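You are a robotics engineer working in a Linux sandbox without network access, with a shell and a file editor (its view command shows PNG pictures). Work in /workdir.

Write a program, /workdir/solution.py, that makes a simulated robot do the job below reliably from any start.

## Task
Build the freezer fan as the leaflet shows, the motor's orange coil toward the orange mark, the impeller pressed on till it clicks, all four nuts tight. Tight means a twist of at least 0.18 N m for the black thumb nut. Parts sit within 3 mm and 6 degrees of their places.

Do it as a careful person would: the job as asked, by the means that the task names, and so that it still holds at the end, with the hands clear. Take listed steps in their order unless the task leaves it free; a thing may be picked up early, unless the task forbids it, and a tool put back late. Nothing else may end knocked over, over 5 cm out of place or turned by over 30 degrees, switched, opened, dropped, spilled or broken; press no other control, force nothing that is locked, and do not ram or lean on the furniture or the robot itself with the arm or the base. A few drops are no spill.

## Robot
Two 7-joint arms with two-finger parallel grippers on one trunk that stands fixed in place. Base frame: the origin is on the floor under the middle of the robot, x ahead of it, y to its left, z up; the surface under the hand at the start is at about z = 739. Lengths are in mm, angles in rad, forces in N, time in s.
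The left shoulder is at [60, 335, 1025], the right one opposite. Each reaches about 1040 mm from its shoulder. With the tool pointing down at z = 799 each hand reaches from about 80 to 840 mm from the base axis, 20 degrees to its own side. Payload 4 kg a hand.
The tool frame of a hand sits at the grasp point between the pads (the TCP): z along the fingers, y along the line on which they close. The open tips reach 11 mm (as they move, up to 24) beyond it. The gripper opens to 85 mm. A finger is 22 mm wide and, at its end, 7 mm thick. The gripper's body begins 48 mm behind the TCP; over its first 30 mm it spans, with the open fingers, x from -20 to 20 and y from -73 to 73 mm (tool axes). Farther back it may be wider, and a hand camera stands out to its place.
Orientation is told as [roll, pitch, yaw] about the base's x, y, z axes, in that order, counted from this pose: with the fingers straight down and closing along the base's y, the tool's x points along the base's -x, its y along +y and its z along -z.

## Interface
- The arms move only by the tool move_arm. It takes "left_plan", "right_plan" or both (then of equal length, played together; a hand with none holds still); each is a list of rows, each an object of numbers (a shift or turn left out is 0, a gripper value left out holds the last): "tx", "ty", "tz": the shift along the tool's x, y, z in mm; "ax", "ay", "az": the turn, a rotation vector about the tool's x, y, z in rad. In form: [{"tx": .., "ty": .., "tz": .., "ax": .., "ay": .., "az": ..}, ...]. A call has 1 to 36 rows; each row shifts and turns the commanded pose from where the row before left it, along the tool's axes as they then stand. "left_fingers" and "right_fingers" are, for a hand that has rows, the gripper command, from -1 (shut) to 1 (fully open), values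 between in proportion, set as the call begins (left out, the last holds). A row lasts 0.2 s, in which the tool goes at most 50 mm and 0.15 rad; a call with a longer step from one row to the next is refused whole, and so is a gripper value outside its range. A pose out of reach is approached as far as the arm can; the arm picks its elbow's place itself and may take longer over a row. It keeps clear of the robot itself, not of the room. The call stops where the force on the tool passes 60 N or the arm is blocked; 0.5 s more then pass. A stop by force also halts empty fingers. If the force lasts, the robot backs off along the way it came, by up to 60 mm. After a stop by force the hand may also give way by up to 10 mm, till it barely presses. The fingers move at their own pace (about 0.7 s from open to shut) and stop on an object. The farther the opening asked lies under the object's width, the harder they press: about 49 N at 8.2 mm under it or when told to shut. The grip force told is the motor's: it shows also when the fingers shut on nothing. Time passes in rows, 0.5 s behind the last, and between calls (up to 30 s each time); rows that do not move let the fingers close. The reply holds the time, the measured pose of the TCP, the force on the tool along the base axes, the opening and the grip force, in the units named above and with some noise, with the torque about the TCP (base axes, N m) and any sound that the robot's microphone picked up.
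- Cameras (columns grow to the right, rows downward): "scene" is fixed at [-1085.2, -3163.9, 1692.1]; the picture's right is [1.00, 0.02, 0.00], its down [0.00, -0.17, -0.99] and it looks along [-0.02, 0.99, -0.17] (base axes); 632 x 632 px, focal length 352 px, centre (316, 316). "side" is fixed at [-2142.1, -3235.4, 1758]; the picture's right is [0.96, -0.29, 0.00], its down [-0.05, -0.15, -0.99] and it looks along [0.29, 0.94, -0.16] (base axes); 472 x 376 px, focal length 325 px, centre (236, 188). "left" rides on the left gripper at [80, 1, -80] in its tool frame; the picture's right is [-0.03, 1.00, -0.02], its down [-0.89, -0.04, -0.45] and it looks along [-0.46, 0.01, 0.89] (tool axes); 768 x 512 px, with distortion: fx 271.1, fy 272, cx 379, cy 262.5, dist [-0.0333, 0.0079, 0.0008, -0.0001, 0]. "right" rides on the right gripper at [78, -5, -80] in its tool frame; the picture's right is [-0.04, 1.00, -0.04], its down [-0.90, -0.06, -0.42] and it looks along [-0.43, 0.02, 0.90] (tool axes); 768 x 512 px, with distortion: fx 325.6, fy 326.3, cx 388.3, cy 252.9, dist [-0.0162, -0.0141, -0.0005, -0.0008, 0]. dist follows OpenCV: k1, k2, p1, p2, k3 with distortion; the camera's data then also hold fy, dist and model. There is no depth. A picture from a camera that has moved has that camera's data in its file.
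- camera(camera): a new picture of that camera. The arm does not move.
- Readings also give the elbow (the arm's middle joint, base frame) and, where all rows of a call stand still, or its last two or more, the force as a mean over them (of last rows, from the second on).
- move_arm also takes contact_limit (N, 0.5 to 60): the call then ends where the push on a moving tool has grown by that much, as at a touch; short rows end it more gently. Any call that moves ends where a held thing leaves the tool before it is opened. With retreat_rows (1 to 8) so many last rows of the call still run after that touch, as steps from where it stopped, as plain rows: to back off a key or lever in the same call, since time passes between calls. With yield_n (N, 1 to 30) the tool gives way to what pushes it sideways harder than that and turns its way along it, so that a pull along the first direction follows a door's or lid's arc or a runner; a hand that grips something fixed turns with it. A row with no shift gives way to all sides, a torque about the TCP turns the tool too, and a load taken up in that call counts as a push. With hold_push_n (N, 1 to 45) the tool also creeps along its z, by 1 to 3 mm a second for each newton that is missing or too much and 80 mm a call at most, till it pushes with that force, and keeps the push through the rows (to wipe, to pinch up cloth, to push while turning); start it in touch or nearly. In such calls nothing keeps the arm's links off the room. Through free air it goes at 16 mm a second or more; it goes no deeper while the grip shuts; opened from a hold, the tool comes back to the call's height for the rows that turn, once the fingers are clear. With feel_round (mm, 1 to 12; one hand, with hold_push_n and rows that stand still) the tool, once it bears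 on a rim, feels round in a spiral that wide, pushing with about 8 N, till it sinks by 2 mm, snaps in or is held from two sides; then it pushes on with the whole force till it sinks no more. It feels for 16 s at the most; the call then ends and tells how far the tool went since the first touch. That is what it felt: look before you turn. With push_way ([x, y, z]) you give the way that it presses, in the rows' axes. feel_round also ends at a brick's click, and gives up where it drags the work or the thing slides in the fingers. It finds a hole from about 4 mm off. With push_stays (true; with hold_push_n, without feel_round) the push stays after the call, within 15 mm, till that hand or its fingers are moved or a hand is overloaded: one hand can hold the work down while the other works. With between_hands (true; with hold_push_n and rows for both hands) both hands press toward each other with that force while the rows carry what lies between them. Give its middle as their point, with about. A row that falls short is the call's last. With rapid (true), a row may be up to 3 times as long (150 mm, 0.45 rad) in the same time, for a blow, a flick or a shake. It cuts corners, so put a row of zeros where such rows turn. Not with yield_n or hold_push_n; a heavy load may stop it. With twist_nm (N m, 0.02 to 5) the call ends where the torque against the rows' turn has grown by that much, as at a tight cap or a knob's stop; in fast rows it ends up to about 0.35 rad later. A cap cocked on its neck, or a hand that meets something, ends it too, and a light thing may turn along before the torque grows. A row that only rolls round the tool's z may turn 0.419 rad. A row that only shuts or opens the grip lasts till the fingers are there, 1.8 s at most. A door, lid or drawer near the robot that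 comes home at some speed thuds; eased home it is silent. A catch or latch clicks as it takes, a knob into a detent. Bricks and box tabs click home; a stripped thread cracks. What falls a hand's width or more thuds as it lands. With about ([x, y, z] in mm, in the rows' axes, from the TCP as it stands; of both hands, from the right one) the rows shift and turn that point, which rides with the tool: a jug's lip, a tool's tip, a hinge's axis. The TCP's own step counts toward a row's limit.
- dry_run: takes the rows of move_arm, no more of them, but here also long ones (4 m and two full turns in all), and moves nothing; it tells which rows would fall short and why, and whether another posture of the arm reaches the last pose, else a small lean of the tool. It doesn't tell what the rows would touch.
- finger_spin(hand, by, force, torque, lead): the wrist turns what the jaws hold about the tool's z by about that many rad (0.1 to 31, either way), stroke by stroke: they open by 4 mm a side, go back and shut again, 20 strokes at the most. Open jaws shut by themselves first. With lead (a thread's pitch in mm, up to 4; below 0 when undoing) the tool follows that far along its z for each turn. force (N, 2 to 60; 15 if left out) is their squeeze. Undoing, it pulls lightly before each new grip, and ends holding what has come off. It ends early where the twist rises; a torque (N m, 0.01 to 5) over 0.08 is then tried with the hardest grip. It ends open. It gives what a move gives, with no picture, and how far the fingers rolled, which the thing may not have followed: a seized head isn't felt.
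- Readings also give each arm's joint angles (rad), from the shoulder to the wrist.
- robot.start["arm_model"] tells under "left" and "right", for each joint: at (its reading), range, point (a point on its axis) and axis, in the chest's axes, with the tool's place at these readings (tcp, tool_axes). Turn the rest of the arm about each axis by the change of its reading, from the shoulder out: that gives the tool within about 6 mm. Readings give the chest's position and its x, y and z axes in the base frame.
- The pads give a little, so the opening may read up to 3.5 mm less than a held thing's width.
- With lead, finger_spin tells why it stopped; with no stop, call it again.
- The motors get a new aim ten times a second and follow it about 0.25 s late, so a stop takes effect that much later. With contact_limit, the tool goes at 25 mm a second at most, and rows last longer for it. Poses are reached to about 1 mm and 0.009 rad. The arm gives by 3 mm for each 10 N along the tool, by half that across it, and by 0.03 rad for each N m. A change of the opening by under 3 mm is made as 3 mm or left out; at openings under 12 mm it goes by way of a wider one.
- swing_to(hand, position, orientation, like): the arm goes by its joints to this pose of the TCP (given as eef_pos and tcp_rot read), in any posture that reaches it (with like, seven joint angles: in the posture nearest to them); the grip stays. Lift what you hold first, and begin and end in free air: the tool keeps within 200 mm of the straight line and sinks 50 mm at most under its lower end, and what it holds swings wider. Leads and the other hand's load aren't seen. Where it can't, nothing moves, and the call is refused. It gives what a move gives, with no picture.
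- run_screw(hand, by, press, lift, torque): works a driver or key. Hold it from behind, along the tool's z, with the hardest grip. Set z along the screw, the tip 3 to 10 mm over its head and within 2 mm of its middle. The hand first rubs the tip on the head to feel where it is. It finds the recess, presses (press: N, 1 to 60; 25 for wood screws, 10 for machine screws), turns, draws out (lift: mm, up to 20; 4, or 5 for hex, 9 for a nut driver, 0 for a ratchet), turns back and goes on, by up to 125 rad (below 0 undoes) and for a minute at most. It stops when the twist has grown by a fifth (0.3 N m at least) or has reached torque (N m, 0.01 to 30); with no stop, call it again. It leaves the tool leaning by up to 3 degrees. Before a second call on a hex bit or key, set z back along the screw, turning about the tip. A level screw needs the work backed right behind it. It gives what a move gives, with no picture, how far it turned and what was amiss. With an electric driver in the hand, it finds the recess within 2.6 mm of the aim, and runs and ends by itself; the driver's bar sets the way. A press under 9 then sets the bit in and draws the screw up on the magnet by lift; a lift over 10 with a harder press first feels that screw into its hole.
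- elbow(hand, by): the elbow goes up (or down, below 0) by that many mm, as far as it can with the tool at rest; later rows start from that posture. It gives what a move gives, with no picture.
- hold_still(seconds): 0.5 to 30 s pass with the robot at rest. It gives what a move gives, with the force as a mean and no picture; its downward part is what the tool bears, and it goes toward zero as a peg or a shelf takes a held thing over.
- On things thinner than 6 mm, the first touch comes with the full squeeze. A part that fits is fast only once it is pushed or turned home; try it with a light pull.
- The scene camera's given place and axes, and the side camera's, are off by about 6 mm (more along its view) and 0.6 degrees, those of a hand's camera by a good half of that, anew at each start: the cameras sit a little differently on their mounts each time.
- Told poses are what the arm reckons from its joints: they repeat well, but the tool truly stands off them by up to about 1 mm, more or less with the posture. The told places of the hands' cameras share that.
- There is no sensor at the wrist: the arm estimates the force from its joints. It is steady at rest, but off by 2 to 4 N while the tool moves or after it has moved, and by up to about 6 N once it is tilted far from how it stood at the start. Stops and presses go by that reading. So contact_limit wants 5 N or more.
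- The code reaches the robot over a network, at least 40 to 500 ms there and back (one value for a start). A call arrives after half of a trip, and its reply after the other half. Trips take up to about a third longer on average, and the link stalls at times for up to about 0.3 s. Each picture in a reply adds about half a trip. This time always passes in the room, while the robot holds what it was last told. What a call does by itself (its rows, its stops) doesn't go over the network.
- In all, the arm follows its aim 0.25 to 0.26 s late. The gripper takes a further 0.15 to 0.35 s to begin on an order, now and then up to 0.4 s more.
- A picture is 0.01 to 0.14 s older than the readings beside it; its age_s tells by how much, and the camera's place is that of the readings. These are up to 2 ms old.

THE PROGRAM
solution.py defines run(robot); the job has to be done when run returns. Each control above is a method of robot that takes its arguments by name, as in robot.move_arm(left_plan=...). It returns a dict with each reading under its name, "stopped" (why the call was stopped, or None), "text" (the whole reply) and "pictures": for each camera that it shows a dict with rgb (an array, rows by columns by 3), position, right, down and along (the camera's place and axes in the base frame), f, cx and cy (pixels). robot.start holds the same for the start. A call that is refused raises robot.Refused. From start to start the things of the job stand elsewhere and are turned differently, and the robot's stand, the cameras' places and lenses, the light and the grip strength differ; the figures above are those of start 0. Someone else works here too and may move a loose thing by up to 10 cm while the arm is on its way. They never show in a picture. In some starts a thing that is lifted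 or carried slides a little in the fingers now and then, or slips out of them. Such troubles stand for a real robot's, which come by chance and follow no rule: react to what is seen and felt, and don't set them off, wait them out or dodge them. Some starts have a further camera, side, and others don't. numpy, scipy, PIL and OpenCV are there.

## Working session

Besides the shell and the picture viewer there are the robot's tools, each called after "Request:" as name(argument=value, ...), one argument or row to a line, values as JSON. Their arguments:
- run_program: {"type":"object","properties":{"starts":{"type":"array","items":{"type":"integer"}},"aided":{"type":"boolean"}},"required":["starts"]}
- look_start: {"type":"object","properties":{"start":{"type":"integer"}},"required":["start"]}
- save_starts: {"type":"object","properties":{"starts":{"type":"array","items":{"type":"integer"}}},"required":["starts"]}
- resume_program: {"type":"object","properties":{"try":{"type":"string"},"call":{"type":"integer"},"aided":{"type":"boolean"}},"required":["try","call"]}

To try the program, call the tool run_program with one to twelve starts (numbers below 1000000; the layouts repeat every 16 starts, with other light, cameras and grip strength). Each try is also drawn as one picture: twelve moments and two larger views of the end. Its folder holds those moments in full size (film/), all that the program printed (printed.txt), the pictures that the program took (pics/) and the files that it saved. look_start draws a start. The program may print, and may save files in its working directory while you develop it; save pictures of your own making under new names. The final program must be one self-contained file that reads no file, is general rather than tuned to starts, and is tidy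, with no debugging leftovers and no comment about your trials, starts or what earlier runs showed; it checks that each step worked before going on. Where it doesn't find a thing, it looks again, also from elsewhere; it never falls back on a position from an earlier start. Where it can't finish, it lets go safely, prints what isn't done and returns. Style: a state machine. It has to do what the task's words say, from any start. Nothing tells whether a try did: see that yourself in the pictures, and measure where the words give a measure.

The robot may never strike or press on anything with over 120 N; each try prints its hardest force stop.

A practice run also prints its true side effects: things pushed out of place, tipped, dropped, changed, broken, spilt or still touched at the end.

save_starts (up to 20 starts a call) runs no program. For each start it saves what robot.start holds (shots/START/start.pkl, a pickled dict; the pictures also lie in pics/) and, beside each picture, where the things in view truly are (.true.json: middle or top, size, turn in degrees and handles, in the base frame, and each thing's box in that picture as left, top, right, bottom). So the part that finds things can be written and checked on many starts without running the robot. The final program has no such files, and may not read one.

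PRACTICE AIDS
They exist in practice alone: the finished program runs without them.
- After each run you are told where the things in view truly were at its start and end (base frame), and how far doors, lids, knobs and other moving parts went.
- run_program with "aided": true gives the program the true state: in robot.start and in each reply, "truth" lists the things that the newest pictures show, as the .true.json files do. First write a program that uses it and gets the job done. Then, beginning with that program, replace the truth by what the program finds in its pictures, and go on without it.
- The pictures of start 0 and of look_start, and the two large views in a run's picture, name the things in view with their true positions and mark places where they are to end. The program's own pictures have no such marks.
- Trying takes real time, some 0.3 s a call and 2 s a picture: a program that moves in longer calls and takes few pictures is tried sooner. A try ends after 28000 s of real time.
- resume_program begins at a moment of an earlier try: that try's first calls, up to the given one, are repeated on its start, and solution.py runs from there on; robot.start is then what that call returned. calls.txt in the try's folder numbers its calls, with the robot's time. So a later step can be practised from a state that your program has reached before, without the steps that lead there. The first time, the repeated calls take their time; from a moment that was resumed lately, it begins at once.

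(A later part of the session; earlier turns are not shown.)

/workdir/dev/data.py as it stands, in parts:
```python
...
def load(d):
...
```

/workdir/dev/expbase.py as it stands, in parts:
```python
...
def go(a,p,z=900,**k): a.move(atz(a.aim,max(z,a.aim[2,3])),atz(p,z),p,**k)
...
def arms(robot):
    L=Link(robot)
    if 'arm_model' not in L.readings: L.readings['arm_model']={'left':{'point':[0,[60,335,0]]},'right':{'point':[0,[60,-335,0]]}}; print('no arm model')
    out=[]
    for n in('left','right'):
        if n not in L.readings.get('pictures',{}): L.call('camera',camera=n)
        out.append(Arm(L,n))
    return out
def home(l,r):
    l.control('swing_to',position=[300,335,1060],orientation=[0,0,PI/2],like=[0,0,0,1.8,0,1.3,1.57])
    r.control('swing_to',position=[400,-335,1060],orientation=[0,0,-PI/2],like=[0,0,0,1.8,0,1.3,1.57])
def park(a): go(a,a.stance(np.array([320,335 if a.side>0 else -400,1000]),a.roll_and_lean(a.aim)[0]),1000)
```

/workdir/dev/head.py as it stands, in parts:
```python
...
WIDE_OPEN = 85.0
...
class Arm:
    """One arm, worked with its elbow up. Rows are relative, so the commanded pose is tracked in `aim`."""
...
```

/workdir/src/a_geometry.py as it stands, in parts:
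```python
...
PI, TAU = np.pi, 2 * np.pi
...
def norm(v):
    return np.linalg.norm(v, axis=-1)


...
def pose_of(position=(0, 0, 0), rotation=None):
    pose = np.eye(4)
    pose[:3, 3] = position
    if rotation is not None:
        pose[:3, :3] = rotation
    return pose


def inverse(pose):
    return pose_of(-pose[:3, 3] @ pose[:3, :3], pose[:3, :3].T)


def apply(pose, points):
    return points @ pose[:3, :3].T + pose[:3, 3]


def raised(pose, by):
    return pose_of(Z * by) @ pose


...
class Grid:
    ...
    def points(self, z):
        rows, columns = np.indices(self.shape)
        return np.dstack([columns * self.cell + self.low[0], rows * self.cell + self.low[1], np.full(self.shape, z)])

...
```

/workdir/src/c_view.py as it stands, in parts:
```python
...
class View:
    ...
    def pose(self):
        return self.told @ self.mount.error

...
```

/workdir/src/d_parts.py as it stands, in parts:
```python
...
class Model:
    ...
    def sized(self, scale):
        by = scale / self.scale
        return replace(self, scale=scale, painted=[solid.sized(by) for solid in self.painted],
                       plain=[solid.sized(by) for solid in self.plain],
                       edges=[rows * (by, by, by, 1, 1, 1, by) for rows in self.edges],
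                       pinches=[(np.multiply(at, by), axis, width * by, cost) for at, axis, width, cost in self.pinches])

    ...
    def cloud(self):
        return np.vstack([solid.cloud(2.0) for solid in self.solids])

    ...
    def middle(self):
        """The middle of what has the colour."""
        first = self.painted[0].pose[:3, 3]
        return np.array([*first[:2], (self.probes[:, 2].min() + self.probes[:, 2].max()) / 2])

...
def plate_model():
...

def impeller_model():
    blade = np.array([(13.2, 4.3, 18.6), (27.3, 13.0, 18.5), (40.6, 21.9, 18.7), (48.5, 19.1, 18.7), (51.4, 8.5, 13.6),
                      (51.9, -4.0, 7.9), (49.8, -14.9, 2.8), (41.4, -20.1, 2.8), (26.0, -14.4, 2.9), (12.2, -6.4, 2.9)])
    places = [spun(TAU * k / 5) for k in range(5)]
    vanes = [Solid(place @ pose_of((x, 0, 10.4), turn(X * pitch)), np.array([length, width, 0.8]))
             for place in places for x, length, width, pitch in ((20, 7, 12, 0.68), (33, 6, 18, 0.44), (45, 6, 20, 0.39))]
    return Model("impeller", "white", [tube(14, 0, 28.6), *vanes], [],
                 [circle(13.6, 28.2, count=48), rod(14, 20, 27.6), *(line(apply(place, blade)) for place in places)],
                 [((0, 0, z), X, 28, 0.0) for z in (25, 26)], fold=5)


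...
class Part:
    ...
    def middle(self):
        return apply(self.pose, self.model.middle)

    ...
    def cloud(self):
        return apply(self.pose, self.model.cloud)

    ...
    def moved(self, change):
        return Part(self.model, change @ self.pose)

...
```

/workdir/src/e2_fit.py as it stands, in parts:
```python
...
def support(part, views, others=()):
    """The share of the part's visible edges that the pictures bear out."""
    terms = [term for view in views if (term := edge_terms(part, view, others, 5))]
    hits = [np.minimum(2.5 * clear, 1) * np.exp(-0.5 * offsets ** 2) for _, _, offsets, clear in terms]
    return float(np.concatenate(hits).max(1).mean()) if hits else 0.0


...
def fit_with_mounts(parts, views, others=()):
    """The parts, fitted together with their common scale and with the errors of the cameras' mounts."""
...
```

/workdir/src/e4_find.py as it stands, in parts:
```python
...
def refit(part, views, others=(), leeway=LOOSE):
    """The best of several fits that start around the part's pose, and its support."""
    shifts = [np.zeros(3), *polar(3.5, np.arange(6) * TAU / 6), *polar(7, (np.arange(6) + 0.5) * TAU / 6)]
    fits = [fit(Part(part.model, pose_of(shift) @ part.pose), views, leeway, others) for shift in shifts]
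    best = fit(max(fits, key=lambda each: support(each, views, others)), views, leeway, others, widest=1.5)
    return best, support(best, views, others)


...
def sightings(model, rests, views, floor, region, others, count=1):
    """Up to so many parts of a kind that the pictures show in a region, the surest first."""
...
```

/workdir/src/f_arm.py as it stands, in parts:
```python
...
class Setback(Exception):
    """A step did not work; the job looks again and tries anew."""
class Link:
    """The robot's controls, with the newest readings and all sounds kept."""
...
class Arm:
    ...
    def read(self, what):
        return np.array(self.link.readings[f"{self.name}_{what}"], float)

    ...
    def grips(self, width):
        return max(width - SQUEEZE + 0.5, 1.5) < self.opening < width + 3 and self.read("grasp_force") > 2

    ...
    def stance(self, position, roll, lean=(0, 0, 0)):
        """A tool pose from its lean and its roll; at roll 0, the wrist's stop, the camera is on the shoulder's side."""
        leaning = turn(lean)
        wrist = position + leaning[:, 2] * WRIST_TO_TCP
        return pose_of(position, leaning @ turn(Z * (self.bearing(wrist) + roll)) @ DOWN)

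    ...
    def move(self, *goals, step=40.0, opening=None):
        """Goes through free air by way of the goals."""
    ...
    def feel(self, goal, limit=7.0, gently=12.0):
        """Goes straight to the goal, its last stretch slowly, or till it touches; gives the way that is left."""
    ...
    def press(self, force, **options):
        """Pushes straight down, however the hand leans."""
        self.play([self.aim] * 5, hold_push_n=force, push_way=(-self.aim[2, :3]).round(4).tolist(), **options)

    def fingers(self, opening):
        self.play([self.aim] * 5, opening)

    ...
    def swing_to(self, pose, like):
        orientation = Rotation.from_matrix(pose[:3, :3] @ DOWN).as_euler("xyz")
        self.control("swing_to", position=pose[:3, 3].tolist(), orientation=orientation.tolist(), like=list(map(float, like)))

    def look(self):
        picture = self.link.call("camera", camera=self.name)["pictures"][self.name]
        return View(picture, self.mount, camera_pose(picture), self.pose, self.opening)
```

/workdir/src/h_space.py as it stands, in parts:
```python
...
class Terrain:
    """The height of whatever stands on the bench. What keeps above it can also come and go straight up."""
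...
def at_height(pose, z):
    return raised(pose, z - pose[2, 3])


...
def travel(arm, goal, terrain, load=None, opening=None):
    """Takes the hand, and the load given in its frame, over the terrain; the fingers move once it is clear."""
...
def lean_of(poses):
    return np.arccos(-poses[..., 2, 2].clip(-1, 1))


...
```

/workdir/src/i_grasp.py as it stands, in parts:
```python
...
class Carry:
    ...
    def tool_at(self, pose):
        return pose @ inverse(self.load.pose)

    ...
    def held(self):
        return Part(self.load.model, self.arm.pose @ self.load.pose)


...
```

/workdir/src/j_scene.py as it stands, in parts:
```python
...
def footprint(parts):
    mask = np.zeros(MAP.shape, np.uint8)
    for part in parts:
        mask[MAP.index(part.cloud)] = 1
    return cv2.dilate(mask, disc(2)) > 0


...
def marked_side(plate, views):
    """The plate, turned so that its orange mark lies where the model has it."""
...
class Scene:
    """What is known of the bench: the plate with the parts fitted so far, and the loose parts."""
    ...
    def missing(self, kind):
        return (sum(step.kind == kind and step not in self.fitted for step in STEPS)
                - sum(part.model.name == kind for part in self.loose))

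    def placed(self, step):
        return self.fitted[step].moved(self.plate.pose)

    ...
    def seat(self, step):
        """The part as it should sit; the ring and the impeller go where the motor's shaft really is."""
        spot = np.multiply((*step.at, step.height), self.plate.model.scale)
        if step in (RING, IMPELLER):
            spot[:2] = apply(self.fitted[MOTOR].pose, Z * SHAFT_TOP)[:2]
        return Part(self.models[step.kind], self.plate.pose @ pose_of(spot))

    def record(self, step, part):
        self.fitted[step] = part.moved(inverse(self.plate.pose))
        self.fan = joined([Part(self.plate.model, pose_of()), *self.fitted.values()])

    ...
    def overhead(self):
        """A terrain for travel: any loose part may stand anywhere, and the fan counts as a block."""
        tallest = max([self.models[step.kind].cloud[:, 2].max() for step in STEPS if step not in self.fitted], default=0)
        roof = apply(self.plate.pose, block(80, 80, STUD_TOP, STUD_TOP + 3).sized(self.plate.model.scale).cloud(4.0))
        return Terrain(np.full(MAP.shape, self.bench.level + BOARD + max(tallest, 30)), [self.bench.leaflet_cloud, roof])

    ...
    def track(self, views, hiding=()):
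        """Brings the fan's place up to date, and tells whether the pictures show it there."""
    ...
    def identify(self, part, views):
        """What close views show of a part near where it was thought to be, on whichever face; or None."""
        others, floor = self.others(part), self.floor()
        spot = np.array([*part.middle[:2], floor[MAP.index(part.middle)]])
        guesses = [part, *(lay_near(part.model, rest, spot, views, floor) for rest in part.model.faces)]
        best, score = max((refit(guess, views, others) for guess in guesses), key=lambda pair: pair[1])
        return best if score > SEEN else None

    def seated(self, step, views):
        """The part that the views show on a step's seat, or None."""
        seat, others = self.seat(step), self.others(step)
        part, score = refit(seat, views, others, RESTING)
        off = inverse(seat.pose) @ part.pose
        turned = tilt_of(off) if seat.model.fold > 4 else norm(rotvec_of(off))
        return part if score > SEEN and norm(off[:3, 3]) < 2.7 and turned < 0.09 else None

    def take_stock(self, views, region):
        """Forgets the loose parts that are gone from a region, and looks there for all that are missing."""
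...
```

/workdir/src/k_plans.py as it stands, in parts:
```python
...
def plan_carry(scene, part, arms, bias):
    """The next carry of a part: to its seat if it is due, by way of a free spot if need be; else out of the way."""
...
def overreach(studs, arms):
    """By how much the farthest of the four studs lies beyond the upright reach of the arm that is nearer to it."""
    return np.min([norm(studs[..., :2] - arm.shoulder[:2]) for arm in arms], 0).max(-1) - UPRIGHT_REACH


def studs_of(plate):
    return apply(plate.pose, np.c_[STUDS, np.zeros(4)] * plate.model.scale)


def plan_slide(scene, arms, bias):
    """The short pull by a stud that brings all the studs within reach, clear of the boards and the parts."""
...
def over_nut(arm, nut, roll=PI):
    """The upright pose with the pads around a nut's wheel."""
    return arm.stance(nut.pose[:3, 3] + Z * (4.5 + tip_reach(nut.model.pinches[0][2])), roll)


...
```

```bash
cd /workdir && cat > src/l_job.py <<'EOF'
# --------------------------------------------------------------------------------------------- job

READY_JOINTS = (0, 0, 0, 1.8, 0, 1.3, 1.57)
HIGH_LOOKS = ((420, 300, 0.9), (600, 380, 0), (620, 130, -1.2), (560, 40, 1.5), (420, 100, 2.2), (400, 280, 2.3))  # x, y, roll
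LOW_LOOKS = ((430, 440), (600, 440), (770, 440), (770, 230), (600, 230), (430, 230), (430, 30), (600, 30), (770, 30))
PITCH = 1.0
TIGHT = 0.3  # N m, safely over the 0.18 that is asked
PATIENCE = 14  # setbacks in a row after which the job is given up


class Job:
    """The state machine: each state is a method that does one step, checks it, and gives the next state."""

    def __init__(self, robot):
        self.link = Link(robot)
        self.arms = [Arm(self.link, name) for name in ("left", "right")]
        self.chance = np.random.default_rng(0)
        self.scene = None
        self.part = None  # the loose part that is being dealt with, where it was last seen
        self.carry = None  # how it is being moved
        self.step = None  # the step that is being done
        self.clicked = False
        self.tight = []
        self.setbacks = 0  # since the last step that worked

    def run(self):
        state = self.survey
        while state:
            try:
                state = state()
            except (Setback, ArithmeticError, LookupError, ValueError, cv2.error) as setback:
                print(f"{state.__name__}: {setback}")
                self.setbacks += 1
                state = self.recover if self.setbacks <= PATIENCE + 2 else self.report

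    # ---- states: looking

    def survey(self):
        """Calibrates the cameras, maps the bench and finds the plate and the parts."""
        views = []
        for arm in self.arms:
            arm.swing_to(pose_of(X * 100 * (arm.side < 0)) @ arm.home, READY_JOINTS)
        for arm in self.arms[::-1]:
            for x, y, roll in HIGH_LOOKS:
                arm.move(arm.stance((x, arm.side * y, 1060) + self.jitter(), PI + arm.side * roll), opening=WIDE_OPEN)
                views.append(arm.look())
            arm.move(arm.home)
        bench = self.map_bench(views)
        unknown = Terrain(np.full(MAP.shape, bench.level + STUD_TOP + 6), [bench.leaflet_cloud])
        views += self.sweep(unknown)
        bench = self.map_bench(views)
        model = plate_model().sized(0.96)
        plates = sightings(model, model.faces, views, bench.floor, bench.top, [])
        if not plates:
            raise Setback("the base plate was not found")
        plates = fit_with_mounts(plates, views)
        close = [view for arm in self.arms[::-1] for view in self.views_of(plates[0].middle + 25 * Z, 250, 5, arm, unknown)]
        plate = marked_side(*fit_with_mounts(plates, views + close), close)
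        bench.level = plate.pose[2, 3]
        self.scene = Scene(bench, plate)
        self.scene.take_stock(views, bench.top & ~footprint([plate]))
        return self.choose

    def choose(self):
        """Decides what comes next."""
        scene = self.scene
        if not scene.fitted and self.setbacks < 4 and overreach(studs_of(scene.plate), self.arms) > 0:
            return self.slide
        if IMPELLER in scene.fitted and not self.clicked:
            return self.click
        if not scene.due:
            return self.tighten if len(self.tight) < len(NUTS) else self.finish
        wanted = [part for part in scene.loose if part.model.name == scene.due[0].kind]
        if not wanted:
            return self.search
        self.part = wanted[0]
        return self.inspect

    def search_near(self):
        """Looks around the place where a part was last seen; it may also have slid home."""
        scene, spot = self.scene, np.array([*self.part.middle[:2], self.scene.bench.level + 20])
        views = self.views_of(spot, 290, 5)
        if norm(spot - scene.plate.middle) < 150 and scene.track(views):
            for step in scene.due:
                if scene.missing(step.kind) and scene.seated(step, views):
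                    self.step = step
                    return self.check
        scene.take_stock(views, scene.bench.top & (norm(MAP.points(spot[2]) - spot) < 190))
        return self.choose

    def search(self):
        """Looks over the whole bench again, from other places than before."""
        scene, kind = self.scene, self.scene.due[0].kind
        scene.take_stock(self.sweep(scene.overhead()), scene.bench.top)
        if not any(part.model.name == kind for part in scene.loose):
            scene.mistaken.clear()
            self.setbacks += 1
            raise Setback(f"no {kind} was found")
        return self.choose

    def inspect(self):
        """Measures the chosen part from close by."""
        scene, part = self.scene, self.part
        found = scene.identify(part, self.views_of(part.middle, 155 + part.model.radius / 2, 3))
        scene.loose.remove(part)
        if not found:
            scene.mistaken.append(part)
            raise Lost(f"the {part.model.name} is not where it was seen")
        scene.loose.append(found)
        self.part = found
        return self.plan

    # ---- states: moving a part

    def plan(self):
        """Works out the grip; if a neighbour leaves no room for any, that one is moved first."""
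        scene, part = self.scene, self.part
        self.carry = plan_carry(scene, part, self.arms, self.whims(part.model))
        if self.carry:
            return self.pick
        crowd = [other for other in scene.loose if other is not part and gap_between(part, other) < 35]
        if not crowd or self.setbacks >= PATIENCE:
            raise Setback(f"there is no way to grip the {part.model.name}")
        self.setbacks += 1
        self.part = min(crowd, key=lambda other: gap_between(part, other) + self.chance.uniform(0, 25))
        return self.inspect

    def pick(self):
        """Goes over the part, sees that it is still there, and grips it."""
        scene, carry, arm = self.scene, self.carry, self.carry.arm
        part, others = Part(self.part.model, carry.origin), scene.others(self.part)
        self.hover(arm, carry.tool_at(carry.origin), carry.width)
        view = arm.look()
        seen = fit(part, [view], SLID, others)
        if support(seen, [view], others) < SEEN * 0.85 ** (1 + self.setbacks) or norm(seen.middle - part.middle) > 4:
            raise Setback(f"the {part.model.name} has been moved")
        carry.origin = seen.pose
        self.grip(arm, carry.tool_at(carry.origin), carry.width)
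        carry.load = carry.load.moved(pose_of((seen.middle - carry.held.middle) @ arm.pose[:3, :3] * (1, 0, 1)))
        scene.loose.remove(self.part)
        return self.bring if carry.to_seat else self.set_down

    def set_down(self):
        """Lays the part on a free spot."""
        self.lay_down(self.carry.target)
        self.scene.loose.insert(0, self.part)
        return self.choose

    def bring(self):
        """Carries the part over its seat and lines it up by sight, coming down in two stages."""
        scene, carry, arm = self.scene, self.carry, self.carry.arm
        self.step = min(scene.due, key=lambda step: norm(scene.seat(step).middle - Part(carry.load.model, carry.target).middle))
        entry = self.step.entry * carry.load.model.scale
        travel(arm, raised(carry.tool_at(carry.target), entry + 35), scene.overhead(), carry.load)
        for height in (entry + 10, entry + 4):
            self.line_up()
            arm.move(raised(carry.tool_at(carry.target), height), step=8)
        return self.insert

    def insert(self):
        """Lowers the part by touch till it is home, and lets it go."""
        carry, arm = self.carry, self.carry.arm
        entry, self.link.sounds = self.step.entry * carry.load.model.scale, ""
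        for attempt in range(3):
            for height in (entry - 10, -2.5)[entry < 30:]:
                if arm.feel(raised(carry.tool_at(carry.target), height), gently=15) > 1.5:
                    break
            if carry.way_left > 1.5 and (attempt or carry.way_left < entry - 5):
                arm.press(10 + 5 * attempt, **({"feel_round": 3} if carry.way_left > entry - 5 else {}))
            self.line_up()
            if carry.way_left < 1.8:
                self.release()
                return self.check
            if carry.way_left > entry - 5:
                arm.move(raised(arm.aim, entry + 6 - carry.way_left), step=5)
                self.line_up()
                arm.move(raised(carry.tool_at(carry.target), entry + 4), step=5)
        raise Setback(f"the {self.step.kind} does not go home")

    def check(self):
        """Sees whether the part sits in its place."""
        scene, step = self.scene, self.step
        self.part = scene.seat(step)
        part = scene.seated(step, self.find_fan(self.part.middle))
        if not part:
            scene.loose.insert(0, self.part)
            raise Setback(f"the {step.kind} does not sit in its place")
        scene.record(step, part)
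        return self.done(f"{step.kind} fitted")

    # ---- states: working on the fan

    def slide(self):
        """Pulls the plate nearer by one of its studs."""
        scene = self.scene
        carry = plan_slide(scene, self.arms, self.whims(scene.plate.model))
        if not carry:
            raise Setback("the base plate cannot be pulled nearer")
        arm, like = carry.arm, inverse(scene.plate.pose) @ carry.origin
        self.hover(arm, carry.tool_at(carry.origin), carry.width)
        self.see_fan(arm)
        self.grip(arm, carry.tool_at(scene.plate.pose @ like), carry.width)
        arm.feel(at_height(carry.tool_at(carry.target), arm.aim[2, 3]), limit=12)
        scene.plate = Part(scene.plate.model, carry.held.pose @ inverse(like))
        arm.fingers(carry.width + 2 * SLACK)
        self.find_fan(scene.plate.middle)
        if overreach(studs_of(scene.plate), self.arms) > 0:
            raise Setback("the base plate is still too far off")
        return self.done("base plate pulled within reach")

    def click(self):
        """Presses on the impeller's hub with the shut fingers, ever harder, till it clicks."""
        if "snap" not in self.link.sounds:
            model, terrain = self.scene.models["impeller"], self.scene.terrain(IMPELLER)
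            top = Z * model.cloud[:, 2].max()
            arm, tool = plan_poke(apply(self.scene.placed(IMPELLER).pose, top), terrain, self.arms)
            self.hover(arm, tool, -SLACK)
            tool = self.see_fan(arm) @ tool
            arm.move(raised(tool, 8), step=8)
            if arm.feel(raised(tool, -3)) > 6:
                raise Setback("something is in the way over the impeller")
            for force in (20, 32, 45):
                arm.press(force)
                if "snap" in self.link.sounds:
                    break
            arm.move(raised(tool, 20), step=10)
            if "snap" not in self.link.sounds:
                raise Setback("the impeller did not click")
        self.clicked, self.step = True, IMPELLER
        return self.check

    def tighten(self):
        """One hand steadies the fan by a nut while the other runs a nut down and twists it tight."""
        scene = self.scene
        left = [step for step in NUTS if step not in self.tight]
        step, width = left[self.setbacks % len(left)], scene.models["nut"].pinches[0][2]
        spinner, holder, hold = plan_tightening(scene, step, self.arms)
        self.hover(holder, hold, width)
        self.grip(holder, self.see_fan(holder) @ hold, width)
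        travel(spinner, raised(over_nut(spinner, scene.placed(step)), 30), scene.overhead(), opening=width + SLACK)
        self.see_fan(spinner)
        self.grip(spinner, over_nut(spinner, scene.on_stud(step)), width)
        twist = self.run_down(spinner) and self.twist_tight(spinner, holder)
        for arm in (spinner, holder):
            arm.fingers(width + SLACK)
            self.park(arm)
        nut, score = refit(scene.placed(step).moved(pose_of(-Z * NUT_TRAVEL / 2)), self.find_fan(scene.seat(step).middle),
                           scene.others(step))
        scene.record(step, nut)
        if twist < TIGHT or score < SEEN or scene.seat(step).middle[2] - nut.middle[2] < NUT_TRAVEL / 2:
            raise Setback("the nut is not tight yet")
        self.tight.append(step)
        return self.done(f"nut tightened to about {twist:.2f} N m")

    # ---- states: ending and starting over

    def finish(self):
        """Takes a last look at the fan and clears the hands."""
        self.find_fan(self.scene.plate.middle + 60 * Z)
        for arm in self.arms:
            self.park(arm)
        return self.report

    def recover(self):
        """Puts down what is held, frees the hands, and finds out what has changed."""
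        carry, lost = self.carry, self.lost
        if carry and carry.arm.grips(carry.width):
            self.lay_down(carry.origin)
            self.scene.loose.append(self.part)
        elif carry and self.part not in self.scene.loose:
            self.part, lost = carry.held, True
        self.carry = None
        for arm in sorted(self.arms, key=lambda arm: lean_of(arm.pose)):
            arm.aim = arm.pose
            if arm.read("grasp_force") > 2:
                arm.fingers(arm.opening + SLACK)
        return self.choose

    def report(self):
        """Says what is not done."""
        fitted = self.scene.fitted if self.scene else ()
        left = [f"{step.kind} not fitted" for step in STEPS if step not in fitted]
        left += ["impeller not clicked"] * (not self.clicked) + ["nut not tight"] * (len(NUTS) - len(self.tight))
        print("Not done: " + ", ".join(left) if left else "The fan is built.")
EOF
```

```text
(no output)
```

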